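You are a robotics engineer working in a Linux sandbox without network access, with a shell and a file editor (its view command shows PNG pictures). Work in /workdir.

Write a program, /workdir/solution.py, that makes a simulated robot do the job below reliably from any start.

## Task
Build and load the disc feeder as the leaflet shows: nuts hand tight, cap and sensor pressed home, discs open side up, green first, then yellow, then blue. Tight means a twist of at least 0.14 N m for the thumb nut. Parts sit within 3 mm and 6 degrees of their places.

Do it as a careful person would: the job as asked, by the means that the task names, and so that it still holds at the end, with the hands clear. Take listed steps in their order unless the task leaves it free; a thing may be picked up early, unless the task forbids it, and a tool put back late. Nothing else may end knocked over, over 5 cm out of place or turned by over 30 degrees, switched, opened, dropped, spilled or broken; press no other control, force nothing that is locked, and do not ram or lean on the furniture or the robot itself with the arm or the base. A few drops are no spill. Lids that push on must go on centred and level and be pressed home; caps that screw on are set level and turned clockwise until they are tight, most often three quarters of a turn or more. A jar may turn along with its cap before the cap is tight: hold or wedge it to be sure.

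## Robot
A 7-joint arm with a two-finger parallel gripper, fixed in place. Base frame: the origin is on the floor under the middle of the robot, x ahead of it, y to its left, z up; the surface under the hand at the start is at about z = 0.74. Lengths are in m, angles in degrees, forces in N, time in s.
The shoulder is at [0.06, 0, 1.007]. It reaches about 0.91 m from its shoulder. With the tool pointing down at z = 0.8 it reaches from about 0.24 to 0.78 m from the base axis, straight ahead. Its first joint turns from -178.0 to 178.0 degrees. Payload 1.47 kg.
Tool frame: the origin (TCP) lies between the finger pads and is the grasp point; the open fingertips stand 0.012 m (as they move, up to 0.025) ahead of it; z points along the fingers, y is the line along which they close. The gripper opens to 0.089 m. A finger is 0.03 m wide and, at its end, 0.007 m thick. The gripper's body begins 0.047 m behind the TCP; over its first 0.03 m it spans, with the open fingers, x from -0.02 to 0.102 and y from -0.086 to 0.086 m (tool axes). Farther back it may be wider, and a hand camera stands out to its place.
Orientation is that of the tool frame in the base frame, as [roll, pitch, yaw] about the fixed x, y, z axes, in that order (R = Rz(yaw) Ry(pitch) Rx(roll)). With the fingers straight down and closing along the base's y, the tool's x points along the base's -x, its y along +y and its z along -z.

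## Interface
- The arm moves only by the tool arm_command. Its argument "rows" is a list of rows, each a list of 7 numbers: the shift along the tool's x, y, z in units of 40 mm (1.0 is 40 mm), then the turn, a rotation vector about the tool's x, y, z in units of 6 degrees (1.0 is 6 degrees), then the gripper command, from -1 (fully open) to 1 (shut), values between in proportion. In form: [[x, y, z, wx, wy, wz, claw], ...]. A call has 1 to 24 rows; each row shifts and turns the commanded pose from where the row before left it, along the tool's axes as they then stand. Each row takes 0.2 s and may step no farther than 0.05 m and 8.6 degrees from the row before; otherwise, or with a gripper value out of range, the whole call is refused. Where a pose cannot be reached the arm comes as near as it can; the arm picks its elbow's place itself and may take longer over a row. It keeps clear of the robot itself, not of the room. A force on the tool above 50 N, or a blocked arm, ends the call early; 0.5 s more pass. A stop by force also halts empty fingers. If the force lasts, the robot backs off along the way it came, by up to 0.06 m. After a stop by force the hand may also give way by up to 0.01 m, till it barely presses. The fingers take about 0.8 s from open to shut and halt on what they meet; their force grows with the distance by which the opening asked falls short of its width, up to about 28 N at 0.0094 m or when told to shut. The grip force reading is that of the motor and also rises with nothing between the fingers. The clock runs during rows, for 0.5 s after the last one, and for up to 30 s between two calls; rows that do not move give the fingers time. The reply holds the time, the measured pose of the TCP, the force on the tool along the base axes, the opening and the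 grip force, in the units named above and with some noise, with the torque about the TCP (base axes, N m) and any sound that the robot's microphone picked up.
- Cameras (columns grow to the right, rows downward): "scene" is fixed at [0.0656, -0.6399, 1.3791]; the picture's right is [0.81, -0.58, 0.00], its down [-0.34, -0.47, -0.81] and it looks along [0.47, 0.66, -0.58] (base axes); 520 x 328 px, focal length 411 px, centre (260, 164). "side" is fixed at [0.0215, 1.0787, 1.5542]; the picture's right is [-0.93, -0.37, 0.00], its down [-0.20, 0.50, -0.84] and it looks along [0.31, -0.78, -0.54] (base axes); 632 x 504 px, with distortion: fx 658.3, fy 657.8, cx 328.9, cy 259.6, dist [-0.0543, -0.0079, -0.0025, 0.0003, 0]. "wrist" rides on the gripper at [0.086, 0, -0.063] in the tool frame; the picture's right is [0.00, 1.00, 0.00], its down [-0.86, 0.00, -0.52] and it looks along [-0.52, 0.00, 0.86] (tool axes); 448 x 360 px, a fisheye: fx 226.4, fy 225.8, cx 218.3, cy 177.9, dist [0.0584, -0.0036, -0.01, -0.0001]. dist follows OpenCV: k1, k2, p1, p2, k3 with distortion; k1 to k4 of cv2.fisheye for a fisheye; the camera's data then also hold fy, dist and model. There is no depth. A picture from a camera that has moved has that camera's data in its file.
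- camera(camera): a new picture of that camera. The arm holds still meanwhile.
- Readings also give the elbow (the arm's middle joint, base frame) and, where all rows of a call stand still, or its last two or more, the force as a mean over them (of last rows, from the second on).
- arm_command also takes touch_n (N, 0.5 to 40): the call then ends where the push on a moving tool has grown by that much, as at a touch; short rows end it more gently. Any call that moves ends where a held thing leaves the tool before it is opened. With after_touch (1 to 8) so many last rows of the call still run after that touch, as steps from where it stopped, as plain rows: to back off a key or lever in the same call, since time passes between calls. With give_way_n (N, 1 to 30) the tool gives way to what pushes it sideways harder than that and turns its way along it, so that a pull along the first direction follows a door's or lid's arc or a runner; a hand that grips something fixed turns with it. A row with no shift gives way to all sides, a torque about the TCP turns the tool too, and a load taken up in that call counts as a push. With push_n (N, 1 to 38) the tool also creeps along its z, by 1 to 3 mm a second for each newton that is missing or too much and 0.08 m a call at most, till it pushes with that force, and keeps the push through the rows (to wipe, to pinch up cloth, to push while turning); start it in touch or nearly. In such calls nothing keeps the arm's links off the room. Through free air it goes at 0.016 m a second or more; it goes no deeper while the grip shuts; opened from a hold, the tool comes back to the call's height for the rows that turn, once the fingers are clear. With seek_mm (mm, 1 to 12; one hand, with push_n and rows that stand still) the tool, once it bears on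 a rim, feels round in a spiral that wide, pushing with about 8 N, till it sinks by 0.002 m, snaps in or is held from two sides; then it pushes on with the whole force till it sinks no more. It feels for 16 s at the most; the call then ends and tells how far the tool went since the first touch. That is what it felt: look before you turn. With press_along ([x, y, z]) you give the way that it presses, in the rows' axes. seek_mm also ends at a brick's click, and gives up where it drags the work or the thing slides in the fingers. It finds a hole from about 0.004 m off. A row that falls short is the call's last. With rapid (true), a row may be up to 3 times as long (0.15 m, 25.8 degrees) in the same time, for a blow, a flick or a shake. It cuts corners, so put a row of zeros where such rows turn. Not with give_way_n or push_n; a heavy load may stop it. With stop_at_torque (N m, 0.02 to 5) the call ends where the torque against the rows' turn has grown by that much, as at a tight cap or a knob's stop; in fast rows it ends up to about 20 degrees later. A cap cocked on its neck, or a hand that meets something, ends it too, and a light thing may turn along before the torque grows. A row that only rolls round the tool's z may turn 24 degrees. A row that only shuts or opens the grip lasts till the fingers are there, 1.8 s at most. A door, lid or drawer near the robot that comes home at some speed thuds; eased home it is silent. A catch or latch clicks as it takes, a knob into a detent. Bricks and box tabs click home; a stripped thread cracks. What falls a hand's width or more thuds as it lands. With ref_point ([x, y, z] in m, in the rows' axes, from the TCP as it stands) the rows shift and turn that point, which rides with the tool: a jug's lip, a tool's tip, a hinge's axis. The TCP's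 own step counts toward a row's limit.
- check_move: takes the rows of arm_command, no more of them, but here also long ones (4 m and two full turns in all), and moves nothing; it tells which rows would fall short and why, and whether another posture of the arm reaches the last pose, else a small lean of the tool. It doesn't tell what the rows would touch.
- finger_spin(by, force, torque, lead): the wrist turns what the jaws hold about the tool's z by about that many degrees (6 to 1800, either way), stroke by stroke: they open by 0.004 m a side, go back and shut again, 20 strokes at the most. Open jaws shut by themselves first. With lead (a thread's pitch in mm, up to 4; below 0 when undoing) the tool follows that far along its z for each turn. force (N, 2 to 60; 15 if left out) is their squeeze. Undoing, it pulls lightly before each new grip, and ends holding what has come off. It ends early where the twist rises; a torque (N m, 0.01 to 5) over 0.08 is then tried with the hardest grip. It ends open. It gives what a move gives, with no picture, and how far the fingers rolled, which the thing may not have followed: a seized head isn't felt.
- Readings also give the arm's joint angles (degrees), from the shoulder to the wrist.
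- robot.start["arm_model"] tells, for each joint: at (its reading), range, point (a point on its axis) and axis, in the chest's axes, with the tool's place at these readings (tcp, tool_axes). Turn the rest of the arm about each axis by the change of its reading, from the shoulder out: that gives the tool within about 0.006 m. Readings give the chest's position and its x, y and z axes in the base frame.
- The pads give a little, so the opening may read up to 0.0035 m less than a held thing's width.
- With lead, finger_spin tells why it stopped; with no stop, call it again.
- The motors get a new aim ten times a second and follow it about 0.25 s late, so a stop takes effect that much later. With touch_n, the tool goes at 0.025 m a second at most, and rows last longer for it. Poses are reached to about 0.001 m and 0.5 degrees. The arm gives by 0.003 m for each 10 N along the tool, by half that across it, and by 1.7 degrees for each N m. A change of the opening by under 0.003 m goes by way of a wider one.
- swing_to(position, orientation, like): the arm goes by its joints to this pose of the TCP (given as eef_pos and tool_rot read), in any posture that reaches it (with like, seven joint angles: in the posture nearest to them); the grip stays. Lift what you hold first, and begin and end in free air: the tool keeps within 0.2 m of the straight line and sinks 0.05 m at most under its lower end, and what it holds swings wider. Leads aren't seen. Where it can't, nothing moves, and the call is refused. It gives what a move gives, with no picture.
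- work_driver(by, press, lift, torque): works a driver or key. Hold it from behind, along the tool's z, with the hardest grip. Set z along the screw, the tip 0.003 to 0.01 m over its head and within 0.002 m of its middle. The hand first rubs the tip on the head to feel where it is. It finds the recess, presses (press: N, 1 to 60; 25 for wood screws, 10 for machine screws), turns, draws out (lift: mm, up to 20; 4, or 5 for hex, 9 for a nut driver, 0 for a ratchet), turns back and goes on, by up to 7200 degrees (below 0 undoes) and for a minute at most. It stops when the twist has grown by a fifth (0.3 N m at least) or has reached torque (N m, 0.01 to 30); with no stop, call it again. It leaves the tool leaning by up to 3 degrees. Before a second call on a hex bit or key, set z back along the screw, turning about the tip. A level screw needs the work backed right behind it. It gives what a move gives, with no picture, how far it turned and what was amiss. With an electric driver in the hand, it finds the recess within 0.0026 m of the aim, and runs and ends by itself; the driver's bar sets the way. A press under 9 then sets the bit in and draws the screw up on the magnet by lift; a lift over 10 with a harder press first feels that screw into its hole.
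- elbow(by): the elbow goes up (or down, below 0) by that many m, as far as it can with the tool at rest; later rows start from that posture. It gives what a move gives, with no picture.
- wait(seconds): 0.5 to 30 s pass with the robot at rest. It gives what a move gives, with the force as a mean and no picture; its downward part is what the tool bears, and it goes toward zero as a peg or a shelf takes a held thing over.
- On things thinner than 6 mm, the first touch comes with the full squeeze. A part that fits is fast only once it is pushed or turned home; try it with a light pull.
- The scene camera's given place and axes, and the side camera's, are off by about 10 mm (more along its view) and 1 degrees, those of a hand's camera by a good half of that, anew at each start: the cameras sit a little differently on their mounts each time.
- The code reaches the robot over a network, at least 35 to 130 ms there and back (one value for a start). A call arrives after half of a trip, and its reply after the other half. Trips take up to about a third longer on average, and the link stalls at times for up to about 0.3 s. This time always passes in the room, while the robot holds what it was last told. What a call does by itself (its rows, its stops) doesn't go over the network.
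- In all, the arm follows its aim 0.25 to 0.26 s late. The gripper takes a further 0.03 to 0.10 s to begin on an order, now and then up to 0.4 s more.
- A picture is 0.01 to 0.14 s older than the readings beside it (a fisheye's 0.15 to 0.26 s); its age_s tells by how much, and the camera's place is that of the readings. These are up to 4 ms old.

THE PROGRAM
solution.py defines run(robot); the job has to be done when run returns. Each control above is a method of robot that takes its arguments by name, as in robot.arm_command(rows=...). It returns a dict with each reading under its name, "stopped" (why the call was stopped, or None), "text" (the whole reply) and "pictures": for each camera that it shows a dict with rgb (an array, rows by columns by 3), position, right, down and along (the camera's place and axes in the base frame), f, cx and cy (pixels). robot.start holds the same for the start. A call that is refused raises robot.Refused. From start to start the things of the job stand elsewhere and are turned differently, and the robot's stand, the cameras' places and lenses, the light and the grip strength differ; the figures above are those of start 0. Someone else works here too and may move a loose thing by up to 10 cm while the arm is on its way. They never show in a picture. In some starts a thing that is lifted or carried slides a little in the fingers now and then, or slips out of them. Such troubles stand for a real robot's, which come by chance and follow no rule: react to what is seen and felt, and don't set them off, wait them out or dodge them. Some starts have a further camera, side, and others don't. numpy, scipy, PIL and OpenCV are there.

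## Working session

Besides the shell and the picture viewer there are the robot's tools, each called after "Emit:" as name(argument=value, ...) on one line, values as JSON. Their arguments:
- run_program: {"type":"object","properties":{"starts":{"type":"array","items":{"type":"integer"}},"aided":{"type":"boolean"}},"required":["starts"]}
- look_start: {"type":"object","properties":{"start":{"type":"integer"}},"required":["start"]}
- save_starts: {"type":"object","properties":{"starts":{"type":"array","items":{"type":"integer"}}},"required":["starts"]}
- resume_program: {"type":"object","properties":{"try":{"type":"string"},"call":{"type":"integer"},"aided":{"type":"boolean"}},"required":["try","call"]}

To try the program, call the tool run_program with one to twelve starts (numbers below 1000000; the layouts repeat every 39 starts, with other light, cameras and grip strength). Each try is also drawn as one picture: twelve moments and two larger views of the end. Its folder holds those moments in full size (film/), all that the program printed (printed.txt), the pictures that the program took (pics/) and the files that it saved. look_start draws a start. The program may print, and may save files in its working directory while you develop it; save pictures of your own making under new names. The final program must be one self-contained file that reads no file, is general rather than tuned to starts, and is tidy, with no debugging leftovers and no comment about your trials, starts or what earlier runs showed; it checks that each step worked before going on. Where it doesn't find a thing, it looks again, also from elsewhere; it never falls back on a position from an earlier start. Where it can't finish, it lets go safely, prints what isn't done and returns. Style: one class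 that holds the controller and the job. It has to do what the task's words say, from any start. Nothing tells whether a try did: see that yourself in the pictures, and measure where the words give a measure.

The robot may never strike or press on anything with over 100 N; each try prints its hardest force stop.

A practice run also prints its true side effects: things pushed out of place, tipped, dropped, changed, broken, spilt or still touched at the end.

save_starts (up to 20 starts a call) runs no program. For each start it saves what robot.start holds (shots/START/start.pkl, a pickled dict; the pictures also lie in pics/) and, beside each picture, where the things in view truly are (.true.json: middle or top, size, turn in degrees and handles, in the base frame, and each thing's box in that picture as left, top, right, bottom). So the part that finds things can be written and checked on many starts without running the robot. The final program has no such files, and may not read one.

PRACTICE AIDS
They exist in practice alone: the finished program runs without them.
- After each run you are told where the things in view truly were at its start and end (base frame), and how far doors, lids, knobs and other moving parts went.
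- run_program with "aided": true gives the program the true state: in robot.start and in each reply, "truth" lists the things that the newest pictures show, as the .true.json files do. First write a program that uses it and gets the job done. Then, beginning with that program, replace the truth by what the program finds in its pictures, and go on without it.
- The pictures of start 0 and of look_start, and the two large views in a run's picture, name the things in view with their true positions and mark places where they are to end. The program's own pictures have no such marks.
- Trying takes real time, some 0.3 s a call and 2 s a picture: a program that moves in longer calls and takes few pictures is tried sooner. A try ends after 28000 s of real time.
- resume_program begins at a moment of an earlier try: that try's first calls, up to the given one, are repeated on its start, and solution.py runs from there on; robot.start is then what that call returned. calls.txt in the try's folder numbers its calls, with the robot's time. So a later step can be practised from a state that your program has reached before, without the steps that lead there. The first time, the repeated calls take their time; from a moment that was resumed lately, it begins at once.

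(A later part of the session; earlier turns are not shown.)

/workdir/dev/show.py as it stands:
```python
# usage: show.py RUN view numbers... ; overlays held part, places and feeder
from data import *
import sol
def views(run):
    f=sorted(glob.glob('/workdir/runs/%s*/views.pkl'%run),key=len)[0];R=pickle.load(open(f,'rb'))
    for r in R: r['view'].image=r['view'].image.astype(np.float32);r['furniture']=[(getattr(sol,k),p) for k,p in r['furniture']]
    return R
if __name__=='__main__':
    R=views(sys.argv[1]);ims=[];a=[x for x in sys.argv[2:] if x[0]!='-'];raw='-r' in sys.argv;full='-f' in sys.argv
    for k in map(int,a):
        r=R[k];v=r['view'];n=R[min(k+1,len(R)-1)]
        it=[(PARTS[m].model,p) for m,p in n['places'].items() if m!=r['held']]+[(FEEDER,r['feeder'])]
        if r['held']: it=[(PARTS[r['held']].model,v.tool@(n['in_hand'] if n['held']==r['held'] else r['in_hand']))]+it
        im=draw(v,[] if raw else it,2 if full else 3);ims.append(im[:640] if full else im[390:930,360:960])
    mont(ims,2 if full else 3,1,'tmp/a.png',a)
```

```bash
cd /workdir; sed -n 420,789p dev/src/6_job*
```

```text
        shifts.sort(key=lambda shift: -clearance(points + shift + (0, 0, 6), others, 60))
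        for shift, turn, spot in product(shifts[:6], (0, 180, 90, -90), spots):
            tool = hand(spot + (0, 0, fingertip(0)), np.degrees(np.arctan2(shift[1], shift[0])) + turn)
            poses = tool, frame(shift) @ tool, raised(tool, 35)
            if all(in_reach(pose, 5) and clearance(hull(pose, 0), others, 3) > 2 for pose in poses):
                return tool, shift
        raise LookupError(f'the hand cannot get at the {name}')

    def plan_goal(self, name, in_hand, width):
        """The pose in which to let a part go on the feeder with this grip, or None if there is none."""
        part, options = PARTS[name], []
        for turn in range(0, 360, part.period or 15):
            goal = self.feeder @ raised(part.goal, part.fall) @ level(0, 0, 0, turn)
            tool = goal @ inverse(in_hand)
            if abs(tool[2, 1]) < 0.35 and -0.5 < tool[2, 0] < 0.7 and tool[2, 2] < 0:
                rating = self.rate(name, goal, in_hand, width, (9,))
                # A disc tends to bounce the way the fingers open, so they should open across the channel.
                lengthwise = abs(tool[:3, 1] @ self.feeder[:3, 0]) * (part.model is DISC)
                options += [(rating[0] - 20 * lengthwise, goal)] if rating else []
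        return max(options, key=lambda option: option[0], default=(0, None))[1]

    def plan_parking(self, name):
        """The tool's pose for setting the held part down where it can be gripped again."""
        part, others = PARTS[name], self.things()
        release, options = plan_release(part, self.in_hand, self.width)[1], []
        height_at, *skylines = (skyline(others, self.bench, margin) for margin in (0, 9, 21, 36))
        for spot in apply(self.feeder, list(product(range(-420, 421, 20), range(-160, 201, 20), [0]))):
            spot[2] = height_at(spot)
            for twist in (0, -35, 35, -70, 70) if 270 < radius_of(spot) < 660 and spot[2] < self.bench + 6 else ():
                tool = level(*spot, azimuth(spot) + twist) @ release
                footprint = apply(tool @ self.in_hand, part.corners)
                room = sum(top_near(footprint).max() < spot[2] + 2.5 for top_near in skylines)
                if room and in_reach(tool, 8) and in_reach(raised(tool, 70), 8):
                    options.append((8 * room + 8 * (spot[2] > self.bench + 2) - distance(tool, self.aim) / 30
                                    - abs(twist) / 7 - abs(radius_of(spot) - 500) / 25, tool))
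        for _, tool in sorted(options, key=lambda option: -option[0]):
            if (clearance(hull(raised(tool, 7), self.width, min(self.width + 14, OPEN)), others, 8) > 7
                    and solve(tool, posture(tool))[1] < 0.5):
                return tool
        raise RuntimeError(f'there is no room to set the {name} down')

    # Handling

    def point_at(self, tool):
        """Takes the shut fingers to just over where they would be at this pose."""
        self.set_fingers(0)
        self.travel(raised(tool, 30))
        self.swing(raised(tool, 5))

    def drag(self, tool, shift):
        """Bears lightly with the shut fingers on what they touch at this pose, and draws it along."""
        self.point_at(tool)
        self.press(7, push_n=4)
        self.press(int(np.linalg.norm(shift) / 1.5) + 1, shift, push_n=4)
        self.move(line(self.aim, raised(self.aim, 35), 8))

    def choose_grip(self, name):
        """Plans a grip. If there is none, even after a close look, draws the part into the open instead."""
        grip = self.plan_grip(name)
        if grip:
            return grip
        self.misses = []
        if self.views and not self.is_over_seat(name):
            self.drag(*self.plan_drag(name))
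        raise LookupError(f'the hand had no room to grip the {name}')

    def reach_for(self, name, in_hand, width, spare):
        """Takes the hand to where its fingers, opened for this grip, are just clear of a part."""
        tool = self.places[name] @ inverse(in_hand)
        self.misses.append(tool)  # It counts as a miss until the part is lifted.
        self.set_fingers(width + spare)
        self.travel(tool @ frame((0, 0, -way_in(PARTS[name], in_hand, width))))

    def approach(self, name):
        """Takes the hand to a loose part, looking at it on the way. Returns the grip, as plan_grip does."""
        part = PARTS[name]
        in_hand, width, spare = self.choose_grip(name)
        tool = self.places[name] @ inverse(in_hand)
        self.misses.append(tool)
        if part.model is SENSOR and lean_of(self.places[name]) < 20 and tool[2, 2] < -0.99:
            tool = min((self.places[name] @ inverse(grip) for _, grip, _ in fitting_grips(part)[:2]),
                       key=lambda facing: abs(twist_of(facing)))
        self.hover(tool @ frame((0, 0, -way_in(part, in_hand, width) - 45)), 95)
        self.inspect(name)
        self.misses.pop()
        for _ in range(3):
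            in_hand, width, spare = self.choose_grip(name)
            self.note('grip', in_hand[:3, 3], turn_of(in_hand), width, spare, 'twist', twist_of(self.places[name] @ inverse(in_hand)), 'lean', 180 - lean_of(self.places[name] @ inverse(in_hand)))
            before = self.places[name]
            self.reach_for(name, in_hand, width, spare)
            self.inspect(name)
            if not part.period:
                self.places[name] = self.places[name] @ level(0, 0, 0, yaw_of(inverse(self.places[name]) @ before))
            if np.abs(apply(self.places[name], part.corners) - apply(before, part.corners)).max() < 6:
                return in_hand, width, spare
            self.note('replan')
        raise LookupError(f'the {name} lies otherwise than it seemed')

    def pick(self, name, in_hand, width, spare):
        """Grips the part that the hand is over, measures it and lifts it. Lets go of one that is fast."""
        part, place = PARTS[name], self.places[name]
        tool, back = place @ inverse(in_hand), frame((0, 0, -way_in(part, in_hand, width)))
        self.swing(tool @ back)
        self.move(line(self.aim, tool, 8), touch_n=6)
        if np.linalg.norm((self.tool - tool)[:3, 3]) > 3.5:
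            self.move(line(self.aim, tool @ back, 10))
            raise LookupError(f'the fingers met something on the way to the {name}')
        self.set_fingers(width - 12)
        if abs(self.gap - width) > 3.5:
            self.set_fingers(width + spare)
            self.move(line(self.aim, tool @ back, 10))
            raise LookupError(f'the fingers missed the {name}')
        self.held, self.width, self.views = name, self.gap, []
        self.in_hand = frame((inverse(self.tool) @ place)[:3, 3] * (1, 0, 1) + in_hand[:3, 3] * (0, 1, 0), turn_of(in_hand))
        view = self.look()
        found = fit(part.model, view.tool @ self.in_hand, [view], (1.5, 0.5, 0.05, 0.1, 0.1, 0.3), self.things(),
                    (3, 1.5, 1.5), self.pads())
        self.note('gripped', found.support, (inverse(view.tool) @ found.pose - self.in_hand)[:3, 3], (self.tool - tool)[:3, 3])
        self.in_hand = inverse(view.tool) @ found.pose
        self.move(line(self.aim, raised(self.aim, 12), 4), touch_n=14)
        if self.reading['stopped']:
            self.release(name, spare)
            if not self.is_over_seat(name):
                raise LookupError(f'the {name} did not come up')
            self.fast = part.model is not NUT
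        self.misses.pop()

    def pads(self):
        """An upright frame where the fingers touch the held part, with y the way they close."""
        points, tip = apply(self.in_hand, PARTS[self.held].corners), fingertip(self.width)
        touching = points[(np.abs(points[:, 0]) < 16) & (points[:, 2] < tip) & (np.abs(points[:, 1]) > self.width / 2 - 2)]
        centre = touching.mean(0) if len(touching) else (0, 0, tip - 7)
        return level(*apply(self.tool, centre), azimuth(self.tool[:3, 3]) + twist_of(self.tool))

    def check_hold(self):
        """Measures how the held part now lies in the fingers. Returns how far it has slid, or None if unseen."""
        view, part, others, pads = self.look(), PARTS[self.held], self.things(), self.pads()
        if abs(self.gap - self.width) > 4:
            raise LookupError(f'the {self.held} has left the fingers')
        rolls = (0, -12, 12) if part.model is CYLINDER else (0,)

        def best_of(turns, slack):
            starts = [pads @ frame((0, 0, -down), turn) @ inverse(pads) @ view.tool @ self.in_hand
                      for down in (0, 3, 6, 9) for turn in turns]
            return max((fit(part.model, start, [view], slack, others, (5, 3, 1.5, 1.5), pads) for start in starts),
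                       key=lambda found: found.support)

        steady = best_of([(0, 0, 0)], (0.05, 0.1, 3, 0.05, 0.05, 0.05))
        turned = best_of([(roll, pitch, 0) for roll in rolls for pitch in (0, -7, 7, -14, 14)],
                         (0.2, 0.2, 3, max(rolls) + 0.2, 5, max(rolls) / 4 + 0.2))
        found = turned if turned.support > steady.support + 0.06 else steady
        for f in (steady, turned): self.note('hold', f.support, (inverse(view.tool) @ f.pose - self.in_hand)[:3, 3], turn_of(inverse(view.tool) @ f.pose @ inverse(self.in_hand)), '<' if f is found else '')
        if found.support < 0.3:
            return None
        if part.model is SENSOR:
            other_way = found.pose @ level(0, 0, 0, 180)
            if blot_factor(SENSOR, other_way, [view], others) > 1.5 * blot_factor(SENSOR, found.pose, [view], others):
                found.pose = other_way
        before, self.in_hand = self.in_hand, inverse(view.tool) @ found.pose
        return np.abs(apply(self.in_hand, part.corners) - apply(before, part.corners)).max()

    def release(self, name, spare):
        """Opens the fingers and draws them back."""
        self.places[name], back = self.tool @ self.in_hand, way_in(PARTS[name], self.in_hand, self.width)
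        self.held = None
        self.set_fingers(self.width + spare)
        self.move(line(self.aim, self.aim @ frame((0, 0, -back)), 10))

    def park(self, name):
        """Sets the held part down, as near to upright as the hand can turn it."""
        tool = self.plan_parking(name)
        self.travel(raised(tool, 18))
        if (self.check_hold() or 0) > 1:
            tool = self.plan_parking(name)
            self.travel(raised(tool, 18))
        self.note('park', tool[:3, 3], 'lean', 180 - lean_of(tool), 'part lean', lean_of(tool @ self.in_hand))
        self.move(line(self.aim, raised(tool, -1), 4), touch_n=3)
        self.release(name, 14)
        self.places[name] = plain_pose(PARTS[name], laid_flat(PARTS[name], self.places[name], self.ground(name)))

    def bring(self, name):
        """Carries the held part to just over its seat. Returns its goal, or None if the grip won't do."""
        entry = PARTS[name].entry
        for height in (15, 3, 3, 3, 3):
            goal = self.plan_goal(name, self.in_hand, self.width)
            if goal is None:
                return None
            tool = raised(goal, entry + height) @ inverse(self.in_hand)
            if height > 3 or np.linalg.norm(turn_of(inverse(self.aim) @ tool)) > 20:
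                self.travel(raised(tool, 15 - height))
            if height == 3:
                self.swing(tool)
            slid = self.check_hold()
            if slid is None:
                return None
            if height == 3 and slid < 1:
                return goal
        return None

    def seat(self, name, goal):
        """Feeds the held part onto its seat by feel. Returns whether it got there."""
        part = PARTS[name]
        proud = 7.1 if part.model is NUT else 3.5 if part.snaps else 1.5

        def is_down():
            if abs(self.gap - self.width) > 4:
                raise LookupError(f'the {name} has left the fingers')
            self.note('seat', (self.in_hand - inverse(self.tool) @ goal)[:3, 3] * (1, 1, -1), 'snap' in self.reading['text'])
            if part.snaps and 'snap' in self.reading['text']:
                self.fast = True
            return (self.tool @ self.in_hand - goal)[2, 3] < proud or part.snaps and self.fast

        if part.model is DISC:
            self.move(line(self.aim, goal @ inverse(self.in_hand), 4), touch_n=4)
        else:
            self.press(6 + part.entry // 2, push_n=6)
        if is_down():
            return True
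        self.press(6, push_n=12 if part.snaps else 8, seek_mm=3)
        return is_down()

    def touching(self, name, point):
        """The tool's pose with its shut fingers upright on a point of a part that is in its place."""
        tips = self.feeder @ PARTS[name].goal @ frame(np.add(point, (0, 0, fingertip(0))))
        return min((tips @ hand((0, 0, 0), yaw) for yaw in (90, -90)), key=lambda tool: abs(twist_of(tool)))

    def press_home(self, name):
        """Presses on the top of a part that snaps on. Returns whether it was heard to snap."""
        tool = self.touching(name, (0, 0, PARTS[name].model.high[2]))
        self.point_at(tool)
        self.move(line(self.aim, raised(tool, -15), 1), touch_n=28)
        snapped = 'snap' in self.reading['text']
        self.note('snapped', (self.tool - tool)[:3, 3], snapped)
        self.move(line(self.aim, raised(tool, 12), 6), touch_n=15)
        return snapped

    def tighten(self, name):
        """Screws down a nut that sits on its stud. Returns whether it came tight."""
        stud = apply(self.feeder @ PARTS[name].goal, (0, 0, 3 + fingertip(22)))
        self.set_fingers(32)
        self.travel(hand(stud + (0, 0, 25), azimuth(stud)))
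        for height in (6, 3, 1, 0, 0, 0):
            self.swing(hand(stud + (0, 0, height), azimuth(stud) + twist_of(self.aim)))
            self.reading = self.robot.finger_spin(by=1440, force=25, torque=0.2, lead=1.0)
            self.aim, self.opening = self.tool, self.gap
            self.note('spun', self.tool[:3, 3] - stud, self.reading['text'].split('\n')[-1][:200])
            if self.reading['stopped']:
                break
        tight = 'twist' in (self.reading['stopped'] or '')
        self.move(line(self.aim, raised(self.aim, 30), 10))
        return tight

    def put(self, name):
        """Fits the held part and lets it go. Returns False if it has to be gripped anew."""
        for _ in range(2):
            goal = self.bring(name)
            if goal is None:
                break
            if self.seat(name, goal):
                self.release(name, 45 if PARTS[name].model is DISC else 9)
                return True
            self.move(line(self.aim, raised(goal, PARTS[name].entry + 15) @ inverse(self.in_hand), 8), touch_n=20)
        return False

    def recover(self, mishap):
        """Takes stock after a mishap."""
        print(f'Trying again: {mishap}.')
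        self.note('MISHAP', mishap)
        self.reading = self.robot.wait(seconds=0.5)
        self.aim = self.tool
        if self.held and abs(self.gap - self.width) > 4:
            self.places[self.held], self.held = self.tool @ self.in_hand, None
        self.move(line(self.aim, raised(self.aim, 12), 6), touch_n=15)

    def install(self, name):
        """Gets a part into its place, wherever it lies and whatever befalls it on the way."""
        part, lost = PARTS[name], name not in self.places
        self.views, self.misses, self.fast = [], [], not (part.snaps or part.model is NUT)
        for _ in range(16):
            try:
                if lost:
                    if self.fast and self.is_over_seat(name) and self.is_home(name):
                        return
                    self.find(name)
                    lost = False
                if not self.held:
                    self.pick(name, *self.approach(name))
                if self.held and not self.put(name):
                    self.park(name)
                    continue
                if not self.fast:
                    self.fast = self.press_home(name) if part.snaps else self.tighten(name)
                self.opening = OPEN
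                self.move(line(self.aim, raised(self.aim, 25), 12))
                if self.fast and self.is_home(name):
                    return
                lost, self.fast = True, not (part.snaps or part.model is NUT)
            except LookupError as mishap:
                self.recover(mishap)
                lost = not self.held
        raise RuntimeError(f'the {name} could not be fitted')

    def take_off(self, name):
        """Takes a part off the feeder and stands it aside."""
        self.views, self.misses = [], []
        for _ in range(4):
            try:
                if not self.held:
                    if not self.is_home(name):
                        return self.find(name)
                    grip = self.choose_grip(name)
                    self.reach_for(name, *grip)
                    self.pick(name, *grip)
                if self.held:
                    return self.park(name)
            except LookupError as mishap:
                self.recover(mishap)
        raise RuntimeError(f'the {name} could not be taken off')

    def slide(self, name):
        """Draws the lowest disc toward its place with the shut fingers, through the bore of the bridge."""
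        offset = apply(inverse(self.feeder @ PARTS[name].goal), self.places[name][:3, 3])[:2]
        x, y = offset * (1 + 0.8 / np.linalg.norm(offset))  # The fingers give a little before the disc follows.
        start = np.clip(x - 4 * np.sign(x), -6, 6)
        self.note('pressed', x, y)
        self.drag(self.touching(name, (start, 0, 24)), self.feeder[:3, :3] @ (np.clip(start - x, -6, 6) - start, -y, 0))

    def centre(self, name):
        """If the lowest disc has bounced along the channel, takes the tube off again and puts the disc right."""
        goal = self.feeder @ PARTS[name].goal
        if distance(self.places[name], goal) < STRAY:
            return
        self.left.insert(0, 'tube')
        self.take_off('tube')
        for _ in range(4):
            try:
                self.slide(name)
                if self.is_loaded(name) and distance(self.places[name], goal) < 0.8 * STRAY:
                    return
            except LookupError as mishap:
                self.recover(mishap)
        print(f'The {name} still lies {distance(self.places[name], goal):.1f} mm off its place.')

    def withdraw(self):
        """Sets down what is still held, and takes the hand clear."""
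        try:
            if self.held:
                self.park(self.held)
        except (LookupError, RuntimeError):
            if abs(self.gap - self.width) < 4:
                self.move(line(self.aim, raised(self.aim, self.bench - self.aim[2, 3]), 8), touch_n=3)
            self.set_fingers(self.width + 14)
        self.move(line(self.aim, raised(self.aim, 70), 20), touch_n=15)

    def work(self):
        try:
            self.explore()
            while self.left:
                self.install(self.left[0])
                if self.left.pop(0) == 'green disc':
                    self.centre('green disc')
        except (LookupError, RuntimeError) as trouble:
            print(f'Stopped: {trouble}. Not fitted: {", ".join(self.left)}.')
        else:
            print('The feeder is built and loaded.')
        self.withdraw()


def run(robot):
    Assembler(robot).work()
```

```bash
cd /workdir; cat dev/src/2_shapes*; cat dev/build.sh; cat dev/resume.py; cat dev/replay.py
```

```text
# --------------------------------------------------------------------------------------------- shapes

NO_EDGES = np.zeros((0, 6))


def stroke(start, end):
    """Points along a straight edge, each with the edge's direction: rows of six numbers."""
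    start, end = np.array(start, float), np.array(end, float)
    length = np.linalg.norm(end - start)
    count = int(np.clip(length / 1.2, 1, 150))
    points = start + (end - start) * (np.arange(count)[:, None] + 0.5) / count
    return np.c_[points, np.tile((end - start) / max(length, 1e-9), (count, 1))]


def loop(corners, z):
    return np.vstack([stroke((*a, z), (*b, z)) for a, b in zip(corners, corners[1:] + corners[:1])])


def circle(x, y, radius, z):
    angle = np.linspace(0, 2 * np.pi, max(16, int(5 * radius)), endpoint=False)
    cos, sin = np.cos(angle), np.sin(angle)
    return np.c_[x + radius * cos, y + radius * sin, z + 0 * cos, -sin, cos, 0 * cos]


def rectangle(x0, x1, y0, y1):
    return [(x0, y0), (x1, y0), (x1, y1), (x0, y1)]


def moved(pose, edges):
    return np.c_[apply(pose, edges[:, :3]), edges[:, 3:] @ pose[:3, :3].T]


def solid(pose, half, is_round, bore, edges):
    """A box or a cylinder about its own z, perhaps with a bore along that axis."""
    return SimpleNamespace(pose=pose, inward=inverse(pose), half=np.array(half, float), is_round=is_round,
                           bore=bore, edges=edges)


def block(x0, x1, y0, y1, z0, z1, bore=0, outline=None):
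    outline = rectangle(x0, x1, y0, y1) if outline is None else outline
    edges = [NO_EDGES] + [stroke((*corner, z0), (*corner, z1)) for corner in outline]
    if outline:
        edges += [loop(outline, z0), loop(outline, z1)]
    return solid(frame(((x0 + x1) / 2, (y0 + y1) / 2, (z0 + z1) / 2)),
                 (abs(x1 - x0) / 2, abs(y1 - y0) / 2, (z1 - z0) / 2), False, bore, np.vstack(edges))


def peg(x, y, radius, z0, z1, bore=0, rims=None):
    """An upright cylinder. Its rims, as (radius, z), are its edges."""
    rims = [(r, z) for r in (radius, bore) if r for z in (z0, z1)] if rims is None else rims
    return solid(frame((x, y, (z0 + z1) / 2)), (radius, radius, (z1 - z0) / 2), True, bore,
                 np.vstack([NO_EDGES] + [circle(x, y, r, z) for r, z in rims]))


def rod(x0, x1, z, radius):
    return solid(frame(((x0 + x1) / 2, 0, z), (0, 90, 0)), (radius, radius, (x1 - x0) / 2), True, 0, NO_EDGES)


def surface_of(part, spacing):
    """Points all over a solid."""
    cube = np.stack(np.meshgrid(*[np.linspace(-1, 1, int(2 * h / spacing) + 2) for h in part.half]), -1)
    cube = cube[np.abs(cube).max(-1) == 1]
    if part.is_round:
        cube[:, :2] /= np.maximum(np.hypot(cube[:, 0], cube[:, 1]), 1)[:, None]
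    points = cube * part.half
    return apply(part.pose, points[np.hypot(points[:, 0], points[:, 1]) >= part.bore])


def blot(pose, inner, outer):
    """A dark patch that faces along the pose's z, with points inside and round it on two ellipses."""
    ring = circle(0, 0, 1, 0)[:, :3]
    return pose, ring * (*inner, 0), ring * (*outer, 0)


def shape(solids, marks=(), blots=(), clear=False, spacing=2.0):
    """A model made of solids. Marks are further edges; a clear thing hides none of its own."""
    skin = np.random.default_rng(0).permutation(np.vstack([surface_of(part, spacing) for part in solids]))
    return SimpleNamespace(solids=solids, edges=np.vstack([part.edges for part in solids] + list(marks)),
                           blots=blots, skin=skin, clear=clear, low=skin.min(0), high=skin.max(0),
                           reach=np.linalg.norm(skin, axis=1).max())


def outline_from(model, eye):
    """The model's edges with the sides of its round solids as they are seen from this point."""
    edges = [model.edges]
    for part in model.solids:
        if part.is_round:
            x, y, _ = apply(part.inward, eye)
            radius, _, half = part.half
            spread = np.arccos(min(radius / max(np.hypot(x, y), 1e-6), 1))
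            for angle in np.arctan2(y, x) + np.array([spread, -spread]) if spread else ():
                foot = radius * np.cos(angle), radius * np.sin(angle)
                edges.append(moved(part.pose, stroke((*foot, -half), (*foot, half))))
    return np.vstack(edges)


def hides(model, points, eye, margin=-0.15):
    """Which of the points the model, grown by the margin, hides from the eye, all in the model's frame."""
    hidden = np.zeros(len(points), bool)
    for part in [] if model.clear and margin < 0 else model.solids:
        start = apply(part.inward, points)
        ray = apply(part.inward, eye) - start + 1e-9
        half = part.half + margin
        bounds = np.stack([(-half - start) / ray, (half - start) / ray])
        enter, leave = np.maximum(bounds.min(0).max(1), 0), np.minimum(bounds.max(0).min(1), 1)
        if part.is_round:
            square = (ray[:, :2] ** 2).sum(1)
            middle = -(start[:, :2] * ray[:, :2]).sum(1) / square
            chord = np.sqrt(np.maximum(middle ** 2 - ((start[:, :2] ** 2).sum(1) - half[0] ** 2) / square, 0))
            enter, leave = np.maximum(enter, middle - chord), np.minimum(leave, middle + chord)
        hit = enter < leave
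        if part.bore:
            widest = np.maximum(*[np.hypot(*(start + ray * t[:, None])[:, :2].T) for t in (enter, leave)])
            hit &= widest > part.bore - margin
        hidden |= hit
    return hidden


def gap_to(model, points):
    """The distance from each point to the model, below zero inside it."""
    least = np.full(len(points), np.inf)
    for part in model.solids:
        local = np.abs(apply(part.inward, points))
        radial = np.hypot(local[:, 0], local[:, 1])
        if part.is_round:
            local = np.c_[radial, radial * 0, local[:, 2]]
        beyond = local - part.half
        gap = np.linalg.norm(np.maximum(beyond, 0), axis=1) + np.minimum(beyond.max(1), 0)
        least = np.minimum(least, np.maximum(gap, part.bore - radial) if part.bore else gap)
    return least


def clearance(points, things, limit):
    """The least distance from the points to the things (model, pose), up to limit."""
    for model, pose in things:
        local = apply(inverse(pose), points)
        local = local[((local > model.low - limit) & (local < model.high + limit)).all(1)]
        if len(local):
            limit = min(limit, gap_to(model, local).min())
    return limit


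def skyline(things, floor, margin=0):
    """A function that gives the greatest height within the margin round each point."""
    def cells(points):
        return tuple(np.clip(points[..., axis] / 3 + 400, 0, 799).astype(int) for axis in (0, 1))

    heights = np.full((800, 800), floor, np.float32)
    for model, pose in things:
        points = apply(pose, model.skin)
        np.maximum.at(heights, cells(points), points[:, 2].astype(np.float32))
    heights = cv2.dilate(heights, cv2.getStructuringElement(cv2.MORPH_ELLIPSE, (2 * (margin // 3) + 1,) * 2))
    return lambda points: heights[cells(points)]


POST_X, STUD_X, STUD_Y = -133.9, 57.3, 49.05

FEEDER = shape(
    [block(-148.3, 148.3, -64.5, 64.5, 0, 13.9),
     block(-41.8, -36.1, -28.7, 28.7, 13.9, 21, outline=[]), block(143.3, 149.2, -28.7, 28.7, 13.9, 21, outline=[]),
     peg(POST_X, 0, 6.9, 13.9, 38), peg(POST_X, 0, 4, 38, 54.6),
     peg(117.2, 46.17, 3.75, 13.9, 21.5), peg(133, 46.17, 2.56, 13.9, 21.5)]
    + [block(x - 6.8, x + 6.8, -11.8, 11.8, 13.9, 29.3) for x in (-113.85, -56.06)]
    + [block(-41.8, 149.2, side * 21.9, side * 28.7, 13.9, 21, outline=[]) for side in (-1, 1)]
    + [block(28.4, 85.7, side * 21.9, side * 62.7, 13.9, 40.4) for side in (-1, 1)]
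    + [block(-90, -67, side * 64.5, side * 86, 0, 6, outline=[]) for side in (-1, 1)]
    + [peg(STUD_X, side * STUD_Y, 3, 40.4, 63.8) for side in (-1, 1)],
    [loop(rectangle(-83.8, -14.1, -54.85, -41.2), 14.2)]
    + [loop(wall, z) for wall in (rectangle(-41.8, 149.2, -28.7, 28.7), rectangle(-36.1, 143.3, -21.9, 21.9))
       for z in (13.9, 21)])
PUSHER = shape([block(-33, 33, -20.8, 20.8, 0, 23.5,
                      outline=[(-33, -20.8), (33, -20.8), (33, -12), (29, 0), (33, 12), (33, 20.8), (-33, 20.8)]),
                peg(-19, 0, 3.8, 23.5, 36.5)])
CYLINDER = shape([block(x0, x1, -11.8, 11.8, 0.2, 24.2) for x0, x1 in ((-42.5, -29.8), (15.3, 27.7))]
                 + [block(-48, -42.5, -5, 5, 7.5, 16.4, outline=[]), rod(-29.8, 15.3, 12, 10.5), rod(27.7, 47, 12, 3)]
                 + [peg(x, 0, 9.6, 7.5, 16.4, bore=4.4) for x in (-56.5, 56.5)]
                 + [peg(x, 0, 4.2, 24.2, 35, rims=[(4.2, 33.4), (4.2, 35), (2.2, 35)]) for x in (-36.3, 21.6)])
BRIDGE = shape([block(-29.1, 29.1, -63, 63, 0, 7, bore=21.4, outline=[]),
                block(-29.1, 29.1, -63, 63, 7, 16, bore=26.8, outline=[])],
               [block(-29.1, 29.1, -63, 63, 0, 16).edges, circle(0, 0, 26.8, 16), circle(0, 0, 21.4, 0)]
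               + [circle(0, y, 3.35, z) for y in (-STUD_Y, STUD_Y) for z in (0, 16)])
SENSOR = shape([block(-16, 16, -10, 10, 0, 34)],
               [moved(frame(turn=(90, 0, 0)), loop(rectangle(-10, 10, 11, 25.6), 10)),
                circle(-7.9, 0, 4, 0), circle(7.9, 0, 2.8, 0)],
               [blot(frame((0, -10, 18.3), (90, 0, 0)), (7.5, 5.5), (13.5, 11.5))]
               + [blot(frame((x, 0, 0), (180, 0, 0)), (1.5, 1.5), (6, 6)) for x in (-7.9, 7.9)])
CAP = shape([peg(0, 0, 8, 0, 13, rims=[(4.6, 0), (8, 0), (8, 13)]), peg(0, 0, 6.8, 13, 14.6, rims=[(6.8, 14.6)])],
            blots=[blot(frame(turn=(180, 0, 0)), (2, 2), (6.3, 6.3))])
NUT = shape([peg(0, 0, 10.8, 0, 11.9, bore=3.2)])
TUBE = shape([peg(0, 0, 25.1, 0, 79.7, bore=21.3)], clear=True)
DISC = shape([peg(0, 0, 19.8, 0.5, 24, bore=15.2, rims=[(19.8, 0.5), (19.8, 24), (15.2, 24), (15.2, 4.8)]),
              peg(0, 0, 15.5, 0.5, 4.8, rims=[])], blots=[blot(frame((0, 0, 24)), (11, 11), (17.5, 17.5))])
LEAFLET = shape([solid(frame((0, side * 47, 132), (side * 20, 0, 0)), (210, 1.5, 141), False, 0, NO_EDGES)
                 for side in (-1, 1)],
                [loop(rectangle(-210, 210, -96.5, 96.5), 0.5)]
                + [stroke((x, y, 0.5), (x, 0, 265)) for x in (-210, 210) for y in (-96.5, 96.5)], spacing=8)
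LEAFLET_FOOT = shape([block(-210, 210, 0, 14, -4, 2, outline=[])], [stroke((-210, 0, 2), (210, 0, 2))])


def tray(length, width, height):
    x, y = length / 2, width / 2
    return shape([block(-x, x, -y, y, 0, 4, outline=[])]
                 + [block(side * (x - 5), side * x, -y, y, 0, height, outline=[]) for side in (-1, 1)]
                 + [block(-x, x, side * (y - 5), side * y, 0, height, outline=[]) for side in (-1, 1)],
                 [loop(rectangle(2 - x, x - 2, 2 - y, y - 2), height)])


TRAY, DEEP_TRAY = tray(200, 280, 12), tray(220, 280, 30)


def fingertip(gap):
    """How far the fingertips stand ahead of the TCP."""
    return np.sqrt(57 ** 2 - (gap / 2 - 9) ** 2) - 31.8


@lru_cache(None)
def fingers(gap):
    """The fingers with their links at this opening, in the tool's frame."""
    tip, inner = fingertip(gap), gap / 2
    return shape([block(-x, x, side * (inner + y0), side * (inner + y1), tip - back, tip - front, outline=[])
                  for side in (-1, 1) for x, y0, y1, front, back in
                  ((15, 0, 7, 0, 38), (15, 0, 12, 12, 45), (17, -4, 19, 38, 70), (15, 19, 42, 58, 88))], spacing=6)


PALM = shape([block(-20, 20, -52, 52, -77, -47), block(-38, 38, -56, 56, -150, -77), block(-54, -38, -22, 22, -125, -77),
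              block(68, 104, -19, 19, -85, -47), block(38, 84, -10, 10, -125, -70), peg(0, 0, 48, -295, -150)],
             spacing=14)
FOREARM = shape([rod(-200, 30, 0, 48)], spacing=15)

#!/bin/sh
# build.sh            -> dev/sol.py only
# build.sh dev [drops seed] -> solution.py with logging (drops: python set of part names)
# build.sh final      -> solution.py clean
cd /workdir; cat dev/src/[0-9]_*.py > dev/sol.py
if [ "$1" = dev ]; then sed "s/DROPSET/${2:-set()}/;s/SEED/${3:-0}/" dev/debug.py | cat dev/sol.py - > solution.py; fi
if [ "$1" = final ]; then grep -v 'self\.note(' dev/sol.py > solution.py; fi
printf '\n\nAssembler.note = lambda self, *w: None\n' >> dev/sol.py
# resume.py RUN VIEW [code] : writes solution.py that carries on from the state at that view; prints the call to resume at
from replay import *
import re,subprocess
run,k=sys.argv[1],int(sys.argv[2]);code=sys.argv[3] if len(sys.argv)>3 else ''
R=views(run);A=state(R,k);v=R[k]['view']
n=0
for l in open(glob.glob('/workdir/runs/%s/log.txt'%run)[0]):
    if re.match(r'\d+ ',l): n=int(l.split()[0])
    if l.startswith('  view %d '%k): break
nm=lambda m:[a for a,b in vars(sol).items() if b is m and a.isupper()][0]
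ar=lambda x:'np.array(%r)'%np.asarray(x).tolist()
th=lambda L:'['+','.join('(%s,%s)'%(nm(m),ar(p)) for m,p in L)+']'
subprocess.run(['/workdir/dev/build.sh','dev']+sys.argv[4:])
open('/workdir/solution.py','a').write('''
def _explore(self):
    self.feeder=%s;self.mount=%s;self.bench_colour=%s;self.leaflet=%s;self.furniture=%s
    self.places={%s};self.left=%r;self.opening=self.gap
%s
Assembler.explore=_explore
'''%(ar(A.feeder),ar(inverse(v.tool)@v.pose),ar(A.bench_colour),th(A.leaflet),th(A.furniture),','.join('%r:%s'%(a,ar(b)) for a,b in A.places.items()),A.left,'\n'.join('    '+l for l in code.split('\n'))))
print('resume at call',n,'left',A.left,'held',A.held)
from show import *
import sol
def state(R,k):
    r=R[k];A=Assembler(SimpleNamespace(start=dict(eef_pos=[.45,0,1.0],tool_rot=[180,0,0],finger_gap=.0888)))
    T=r['view'].tool;A.reading=dict(eef_pos=T[:3,3]/1e3,tool_rot=Rotation.from_matrix(T[:3,:3]).as_euler('xyz',degrees=True),finger_gap=r['view'].gap/1e3);A.aim=T
    A.feeder=r['feeder'];A.bench_colour=r['bench'];A.places=dict(r['places']);A.held,A.in_hand,A.width=r['held'],r['in_hand'],r['width']
    A.leaflet=[f for f in r['furniture'] if f[0] is LEAFLET];A.furniture=[f for f in r['furniture'] if f[0] is not LEAFLET]
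    A.left=list(PARTS)[list(PARTS).index(r['name'] or 'pusher'):]
    A.note=lambda *w: print('  #',*w)
    return A
```

```bash
cd /workdir; cat dev/src/3_vision*; cat dev/show.py; cat dev/debug.py
```

```text
# --------------------------------------------------------------------------------------------- vision

MOUNT = frame((86.2, 0, -63.5), (0, 0, 90)) @ frame(turn=(-31.15, 0, 0))
MOUNT_SLACK = np.array([6, 6, 6, 0.8, 0.8, 0.8])
SHIFTS = np.array([(0, 0, 0), (1, 1, 0), (1, -1, 0), (-1, 1, 0), (-1, -1, 0)])


def make_view(picture, tool, gap):
    """A picture with what is needed to project into it. A hand camera's pose follows from the tool's."""
    axes = Rotation.from_matrix(np.c_[picture['right'], picture['down'], picture['along']])
    return SimpleNamespace(
        image=cv2.GaussianBlur(np.asarray(picture['rgb'], np.float32), (0, 0), 0.5), tool=tool, gap=gap,
        pose=frame(1000 * np.array(picture['position']), axes.as_rotvec(degrees=True)),
        focal=np.array([picture['f'], picture.get('fy', picture['f'])]),
        centre=np.array([picture['cx'], picture['cy']]), dist=picture.get('dist', np.zeros(4)),
        fisheye=picture.get('model') == 'fisheye')


def project(view, points):
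    """The pixels of points given in the camera's frame, and which of them lie in the picture."""
    radial = np.hypot(points[..., 0], points[..., 1]) + 1e-9
    angle = np.minimum(np.arctan2(radial, points[..., 2]), 1.3)
    ray = angle if view.fisheye else np.tan(angle)
    bend = 0
    for factor in view.dist[3::-1] if view.fisheye else view.dist[1::-1]:
        bend = (bend + float(factor)) * ray * ray
    pixels = points[..., :2] * (ray * (1 + bend) / radial)[..., None] * view.focal + view.centre
    height, width = view.image.shape[:2]
    x, y = pixels[..., 0], pixels[..., 1]
    inside = (x > 3) & (x < width - 4) & (y > 3) & (y < (300 if view.fisheye else height - 4))
    return pixels, inside & (angle < (1.05 if view.fisheye else 0.75))


def sample(view, pixels):
    grid = pixels.reshape(len(pixels), -1, 2).astype(np.float32)
    return cv2.remap(view.image, grid, None, cv2.INTER_CUBIC).reshape(*pixels.shape[:-1], 3)


def in_sight(view, points, screens):
    """Which points (base frame) are hidden neither by the fingers nor by the screens (model, pose)."""
    eye, seen = view.pose[:3, 3], np.ones(len(points), bool)
    for model, pose in screens + ([] if view.tool is None else [(fingers(round(view.gap)), view.tool)]):
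        ray = eye - points
        share = np.clip(((pose[:3, 3] - points) * ray).sum(1) / (ray * ray).sum(1), 0, 1)
        near = seen & (np.linalg.norm(points + ray * share[:, None] - pose[:3, 3], axis=1) < model.reach + 2)
        if near.any():
            back = inverse(pose)
            seen[near] = ~hides(model, apply(back, points[near]), apply(back, eye), margin=1.0)
    return seen


def match_edges(view, model, pose, screens, reach):
    """Looks for the model's visible edges in the picture, up to reach pixels to either side.

    Returns the edge points (camera frame), their normals in the picture, how far along these the edge
    was found, and its sharpness.
    """
    to_camera = inverse(view.pose) @ pose
    eye = inverse(to_camera)[:3, 3]
    edges = outline_from(model, eye)
    points = apply(to_camera, edges[:, :3])
    pixels, inside = project(view, points)
    along = project(view, points + edges[:, 3:] @ to_camera[:3, :3].T)[0] - pixels
    scale = np.linalg.norm(along, axis=1)
    keep = np.flatnonzero(inside & (scale > 0.25 * view.focal[0] / np.linalg.norm(points, axis=1)))
    keep = keep[~hides(model, edges[keep, :3], eye)]
    keep = keep[in_sight(view, apply(pose, edges[keep, :3]), screens)]
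    if len(keep) < 6:
        return None
    points, pixels, along = points[keep], pixels[keep], along[keep] / scale[keep, None]
    normal = along[:, ::-1] * (-1, 1)

    pairs = cKDTree(pixels).query_pairs(3.0, output_type='ndarray')
    pairs = np.vstack([pairs, pairs[:, ::-1]])
    aside = np.abs(((pixels[pairs[:, 1]] - pixels[pairs[:, 0]]) * normal[pairs[:, 0]]).sum(1))
    crowded = np.zeros(len(keep), bool)
    crowded[pairs[(aside > 0.7) & (aside < 2.3), 0]] = True

    steps = np.arange(-reach - 1, reach + 1.01, 0.5)
    grid = (pixels[:, None, None] + normal[:, None, None] * steps[:, None, None]
            + along[:, None, None] * np.array([-1, 0, 1])[:, None])
    strip = sample(view, grid)
    profile, steps = strip.mean(2), steps[2:-2]
    slope = np.linalg.norm(profile[:, 2:] - profile[:, :-2], axis=2)
    lengthwise = np.linalg.norm(strip[:, 2:-2, 2] - strip[:, 2:-2, 0], axis=2)
    before, here, after = slope[:, :-2], slope[:, 1:-1], slope[:, 2:]
    peaks = np.maximum(here - 0.6 * lengthwise, 0) * ((here > before) & (here >= after))
    best = np.arange(len(keep)), np.argmax(peaks * np.exp(-(steps / reach) ** 2), axis=1)
    bend = np.minimum(before[best] - 2 * here[best] + after[best], -1e-6)
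    offset = steps[best[1]] + np.clip(0.25 * (before[best] - after[best]) / bend, -0.5, 0.5)
    length = np.minimum(scale[keep], 1.5)
    contrast = peaks[best] / (6 + 0.1 * np.linalg.norm(profile[:, 2:-2][best], axis=1))
    return SimpleNamespace(points=points, normal=normal, offset=offset, weight=length * np.where(crowded, 0.1, 1),
                           length=length * np.where(crowded, 0.5, 1),
                           sharpness=np.minimum(contrast * (3 if model.clear else 1), 1))


def fit(model, start, views, slack, screens=(), reaches=(4, 2.5, 1.5, 1.5), pivot=None, mount_slack=None):
    """Moves a model from start until its edges lie on those in the views.

    slack tells how far it may be off along and about the axes of the pivot, or else its own. With
    mount_slack the hand camera's place on the hand is fitted too, and the views are corrected.
    Returns the pose, the share of the visible edges that were found (support), and the length of the
    edges found less that of those missed (merit).
    """
    stiffness = np.diag(1 / np.r_[slack, np.full(6, 1e-4) if mount_slack is None else mount_slack] ** 2)
    cameras = [view.pose for view in views]
    pivot = start if pivot is None else pivot
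    change, result = np.zeros(12), SimpleNamespace(pose=start, support=0.0, merit=0.0)
    for reach in reaches:
        rows = []
        for view in views:
            found = match_edges(view, model, result.pose, list(screens), reach)
            if found is None:
                continue
            pixels = project(view, found.points)[0]
            pull = np.stack([((project(view, found.points + 0.1 * axis)[0] - pixels) * found.normal).sum(1) * 10
                             for axis in np.eye(3)], axis=1)
            to_pivot = inverse(frame(result.pose[:3, 3] - start[:3, 3]) @ pivot) @ view.pose
            local = pull @ to_pivot[:3, :3].T
            slope = np.c_[local, np.radians(np.cross(apply(to_pivot, found.points), local)),
                          -pull, -np.radians(np.cross(found.points, pull))]
            rows.append((slope, found.offset, found.weight, found.length, found.sharpness))
        if not rows:
            return SimpleNamespace(pose=start, support=0.0, merit=0.0)
        slope, offset, weight, length, sharp = map(np.concatenate, zip(*rows))
        step = np.zeros(12)
        for _ in range(8):
            miss = offset - slope @ step
            trust = weight * sharp ** 2 / (1 + (4 * miss / reach) ** 2)
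            step = np.linalg.solve(slope.T @ (slope * trust[:, None]) + stiffness,
                                   slope.T @ (trust * offset) - stiffness @ change)
        change += step
        match = np.minimum(2 * sharp, 1) * np.exp(-(miss / 0.7) ** 2)
        result = SimpleNamespace(pose=pivot @ frame(change[:3], change[3:6]) @ inverse(pivot) @ start,
                                 support=np.average(match, weights=weight), merit=(match - 0.3) @ length / len(views))
        if mount_slack is not None:
            for view, camera in zip(views, cameras):
                view.pose = camera @ frame(change[6:9], change[9:])
    return result


def fit_widely(model, pose, views, screens):
    """The best fit of a big thing that stands flat, from several starts round a pose."""
    for _ in range(2):
        best = max((fit(model, pose @ frame(5 * shift), views, (5, 5, 0.1, 0.1, 0.1, 2), screens, (4, 2.5, 1.5))
                    for shift in SHIFTS), key=lambda found: found.support)
        pose = best.pose
    return best


def colours(view, points, screens=()):
    """The log colours of those points (base frame) that the view shows."""
    pixels, inside = project(view, apply(inverse(view.pose), points))
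    inside &= in_sight(view, points, list(screens))
    return np.log(np.maximum(sample(view, pixels), 0) + 10)[inside]


def painter(bench, paint):
    """A function that rates log colours by how like the paint they are.

    A paint is a colour relative to the bench's: the mean and spread of (brightness, red - green,
    blue - green) in logarithms.
    """
    if paint is None:
        return None
    mix = np.array([[1 / 3, 1, 0], [1 / 3, -1, -1], [1 / 3, 0, 1]], np.float32)
    mean, spread = np.float32(paint[0] + bench @ mix), np.float32(paint[1])
    return lambda colour: np.exp(-(((colour @ mix - mean) / spread) ** 2).sum(-1))


def likeness(model, pose, views, paint, screens):
    """How like the paint the model's visible surface looks in the views, from 0 to 1."""
    if paint is None:
        return 1.0
    points, seen = model.skin[:200], []
    for view in views:
        facing = points[~hides(model, points, apply(inverse(pose), view.pose[:3, 3]))]
        seen.append(colours(view, apply(pose, facing), screens))
    seen = np.vstack(seen)
    return float(paint(seen).mean()) if len(seen) else 0.0


def blot_factor(model, pose, views, screens):
    """Over 1 where the model's blots are seen to be dark in the views, and under 1 where they are not."""
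    evidence = 0
    for view, (place, *rings) in product(views, model.blots):
        eye = apply(inverse(pose @ place), view.pose[:3, 3])
        inner, outer = (colours(view, apply(pose @ place, ring), screens).max(1) for ring in rings)
        if min(len(inner), len(outer)) > 10:
            facing = np.clip(4 * eye[2] / np.linalg.norm(eye) - 1, 0, 1)
            evidence += facing * np.clip((np.median(outer) - np.median(inner)) / 0.08 - 1.5, -1, 1)
    return np.exp(0.8 * evidence / np.sqrt(len(views)))
# usage: show.py RUN view numbers... ; overlays held part, places and feeder
from data import *
import sol
def views(run):
    f=sorted(glob.glob('/workdir/runs/%s*/views.pkl'%run),key=len)[0];R=pickle.load(open(f,'rb'))
    for r in R: r['view'].image=r['view'].image.astype(np.float32);r['furniture']=[(getattr(sol,k),p) for k,p in r['furniture']]
    return R
if __name__=='__main__':
    R=views(sys.argv[1]);ims=[];a=[x for x in sys.argv[2:] if x[0]!='-'];raw='-r' in sys.argv;full='-f' in sys.argv
    for k in map(int,a):
        r=R[k];v=r['view'];n=R[min(k+1,len(R)-1)]
        it=[(PARTS[m].model,p) for m,p in n['places'].items() if m!=r['held']]+[(FEEDER,r['feeder'])]
        if r['held']: it=[(PARTS[r['held']].model,v.tool@(n['in_hand'] if n['held']==r['held'] else r['in_hand']))]+it
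        im=draw(v,[] if raw else it,2 if full else 3);ims.append(im[:640] if full else im[390:930,360:960])
    mont(ims,2 if full else 3,1,'tmp/a.png',a)

# ---- dev tail
import pickle as _pk, time as _time, traceback as _tb, sys as _sys
np.set_printoptions(precision=2, suppress=True, linewidth=260)
_V = []; _LOG = open('log.txt', 'w')
_DROPS = DROPSET
def _log(*w):
    print(*[('%.2f' % x if isinstance(x, (float, np.floating)) else x) for x in w], file=_LOG, flush=True)
def _note(self, *w): _log('  #', *[str(x).replace('np.float64', '').replace('np.float32', '').replace('array', '') if isinstance(x, list) else x for x in w])
Assembler.note = _note
def _dev(M, like, q1):
    return 'dev %.0f' % np.abs(np.array(like) - q1).max()
def _wrap_robot(robot):
    class R:
        Refused = robot.Refused; start = robot.start; n = 0; truth = None; q = np.array(robot.start['joint angles'])
        def __getattr__(s, k):
            f = getattr(robot, k)
            def g(**a):
                R.n += 1; who = _sys._getframe(1); chain = []
                while who and len(chain) < 3:
                    if who.f_code.co_name not in ('move', 'swing', '<listcomp>', '_travel2', '_install2'): chain.append(who.f_code.co_name)
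                    who = who.f_back
                try: r = f(**a)
                except robot.Refused as e: _log(R.n, k, 'REFUSED', e); raise
                if k == 'camera': R.truth = r.get('truth')
                if k not in ('camera', 'wait', 'check_move'):
                    q = np.array(r['joint angles']); dev = _dev(None, a['like'], q) if k == 'swing_to' else ''; R.q = q
                    _log(R.n, '<'.join(chain), len(a.get('rows', [])) or '', {x: y for x, y in a.items() if x not in ('rows', 'position', 'orientation', 'like', 'press_along')} or '',
                         np.round(np.array(r['eef_pos']) * 1e3, 1), 'F', np.array(r['contact_force']), 'gap %.1f' % (r['finger_gap'] * 1e3), 'J', np.round(r['joint angles']).astype(int), ('STOP ' + r['stopped']) if r['stopped'] else '',
                         'SHORT' if 'out of reach' in r['text'] else '', dev, *[l for l in r['text'].split('\n') if 'sound' in l.lower() or 'heard' in l.lower()])
                return r
            return g
    return R()
_look = Assembler.look
def _look2(self):
    v = _look(self); v.number = len(_V); who = _sys._getframe(1); chain = []
    while who and len(chain) < 3:
        if who.f_code.co_name != '<listcomp>': chain.append(who.f_code.co_name)
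        who = who.f_back
    _V.append(dict(view=v, who=chain[0], chain=chain, held=self.held, in_hand=self.in_hand, width=self.width, places=dict(self.places), feeder=self.feeder, bench=self.bench_colour, name=getattr(self, '_name', None),
                   furniture=[([k for k, m in globals().items() if m is a and k.isupper()][0], p) for a, p in self.furniture + self.leaflet], truth=self.robot.truth))
    _log('  view', v.number, '<'.join(chain)); return v
Assembler.look = _look2
_install = Assembler.install
def _install2(self, name):
    self._name = name; _log('== install', name, 'cpu %.0f' % _time.process_time())
    if not _DROPS: return _install(self, name)
    try: _install(self, name)
    except RuntimeError as e:
        _log('FATAL', name, e); print('FATAL', name, e)
        if self.held: self.withdraw(); self.held = None
        if name in ('bridge', 'tube', 'pusher'): raise
Assembler.install = _install2
_travel = Assembler.travel
_RNG = None
def _travel2(self, end, lowest=0):
    global _RNG
    if _RNG is None: _RNG = np.random.default_rng(int(abs(self.robot.start['eef_pos'][0]) * 1e4 + abs(self.robot.start['contact_force'][0]) * 1e3) + SEED)
    if self.held not in _DROPS: return _travel(self, end, lowest)
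    _DROPS.remove(self.held); start = self.aim; way = end[:3, 3] - start[:3, 3]; share = _RNG.uniform(0.1, 1.0); swing = self.swing
    def cut(pose, like=None):
        a, b = [(p[:3, 3] - start[:3, 3])[:2] @ way[:2] / (way[:2] @ way[:2] + 1e-6) for p in (self.aim, pose)]
        if b < share and pose is not end: return swing(pose, like)
        del self.swing
        q0 = np.array(self.reading['joint angles']); q = q0 + (like - q0) * np.clip((share - a) / (b - a + 1e-6), 0, 1); swing(forward(q)[0], q)
        o = self.opening; _log('  # FORCED DROP', self.held, 'height', (self.tool @ self.in_hand)[2, 3] - self.bench, (inverse(self.feeder) @ self.tool)[:3, 3])
        self.opening = min(self.width + 8, OPEN); d = _RNG.normal(size=3) * (1, 1, 0); d *= 12 / np.linalg.norm(d)
        self.move([frame(d * k) @ self.aim for k in (1, 2, 3)]); self.move([self.aim] * 2); self.set_fingers(o)
        raise LookupError('forced drop')
    self.swing = cut
    return _travel(self, end, lowest)
Assembler.travel = _travel2
_take_off = Assembler.take_off
def _take_off2(self, name):
    _take_off(self, name); n = 'green disc'; goal = self.feeder @ PARTS[n].goal
    if not _NUDGE: return
    x = (inverse(goal) @ self.places[n])[0, 3]; self.places[n] = goal @ frame((-5 * np.sign(x), 0, 0)); self.slide(n); self.is_loaded(n)
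Assembler.take_off = _take_off2
_NUDGE = 'nudge' in _DROPS
if _NUDGE:
    _DROPS.remove('nudge'); _centre = Assembler.centre
    def _centre2(self, name): self.places[name] = frame((3, 0, 0)) @ self.feeder @ PARTS[name].goal; _centre(self, name)
    Assembler.centre = _centre2
_run = run
def run(robot):
    t = _time.process_time()
    try: _run(_wrap_robot(robot))
    except Exception: _log(_tb.format_exc()); print(_tb.format_exc()[-600:])
    finally:
        for r in _V: r['view'] = SimpleNamespace(**dict(vars(r['view']), image=np.clip(r['view'].image + .5, 0, 255).astype(np.uint8)))
        _pk.dump(_V, open('views.pkl', 'wb')); _log('cpu', _time.process_time() - t)
```

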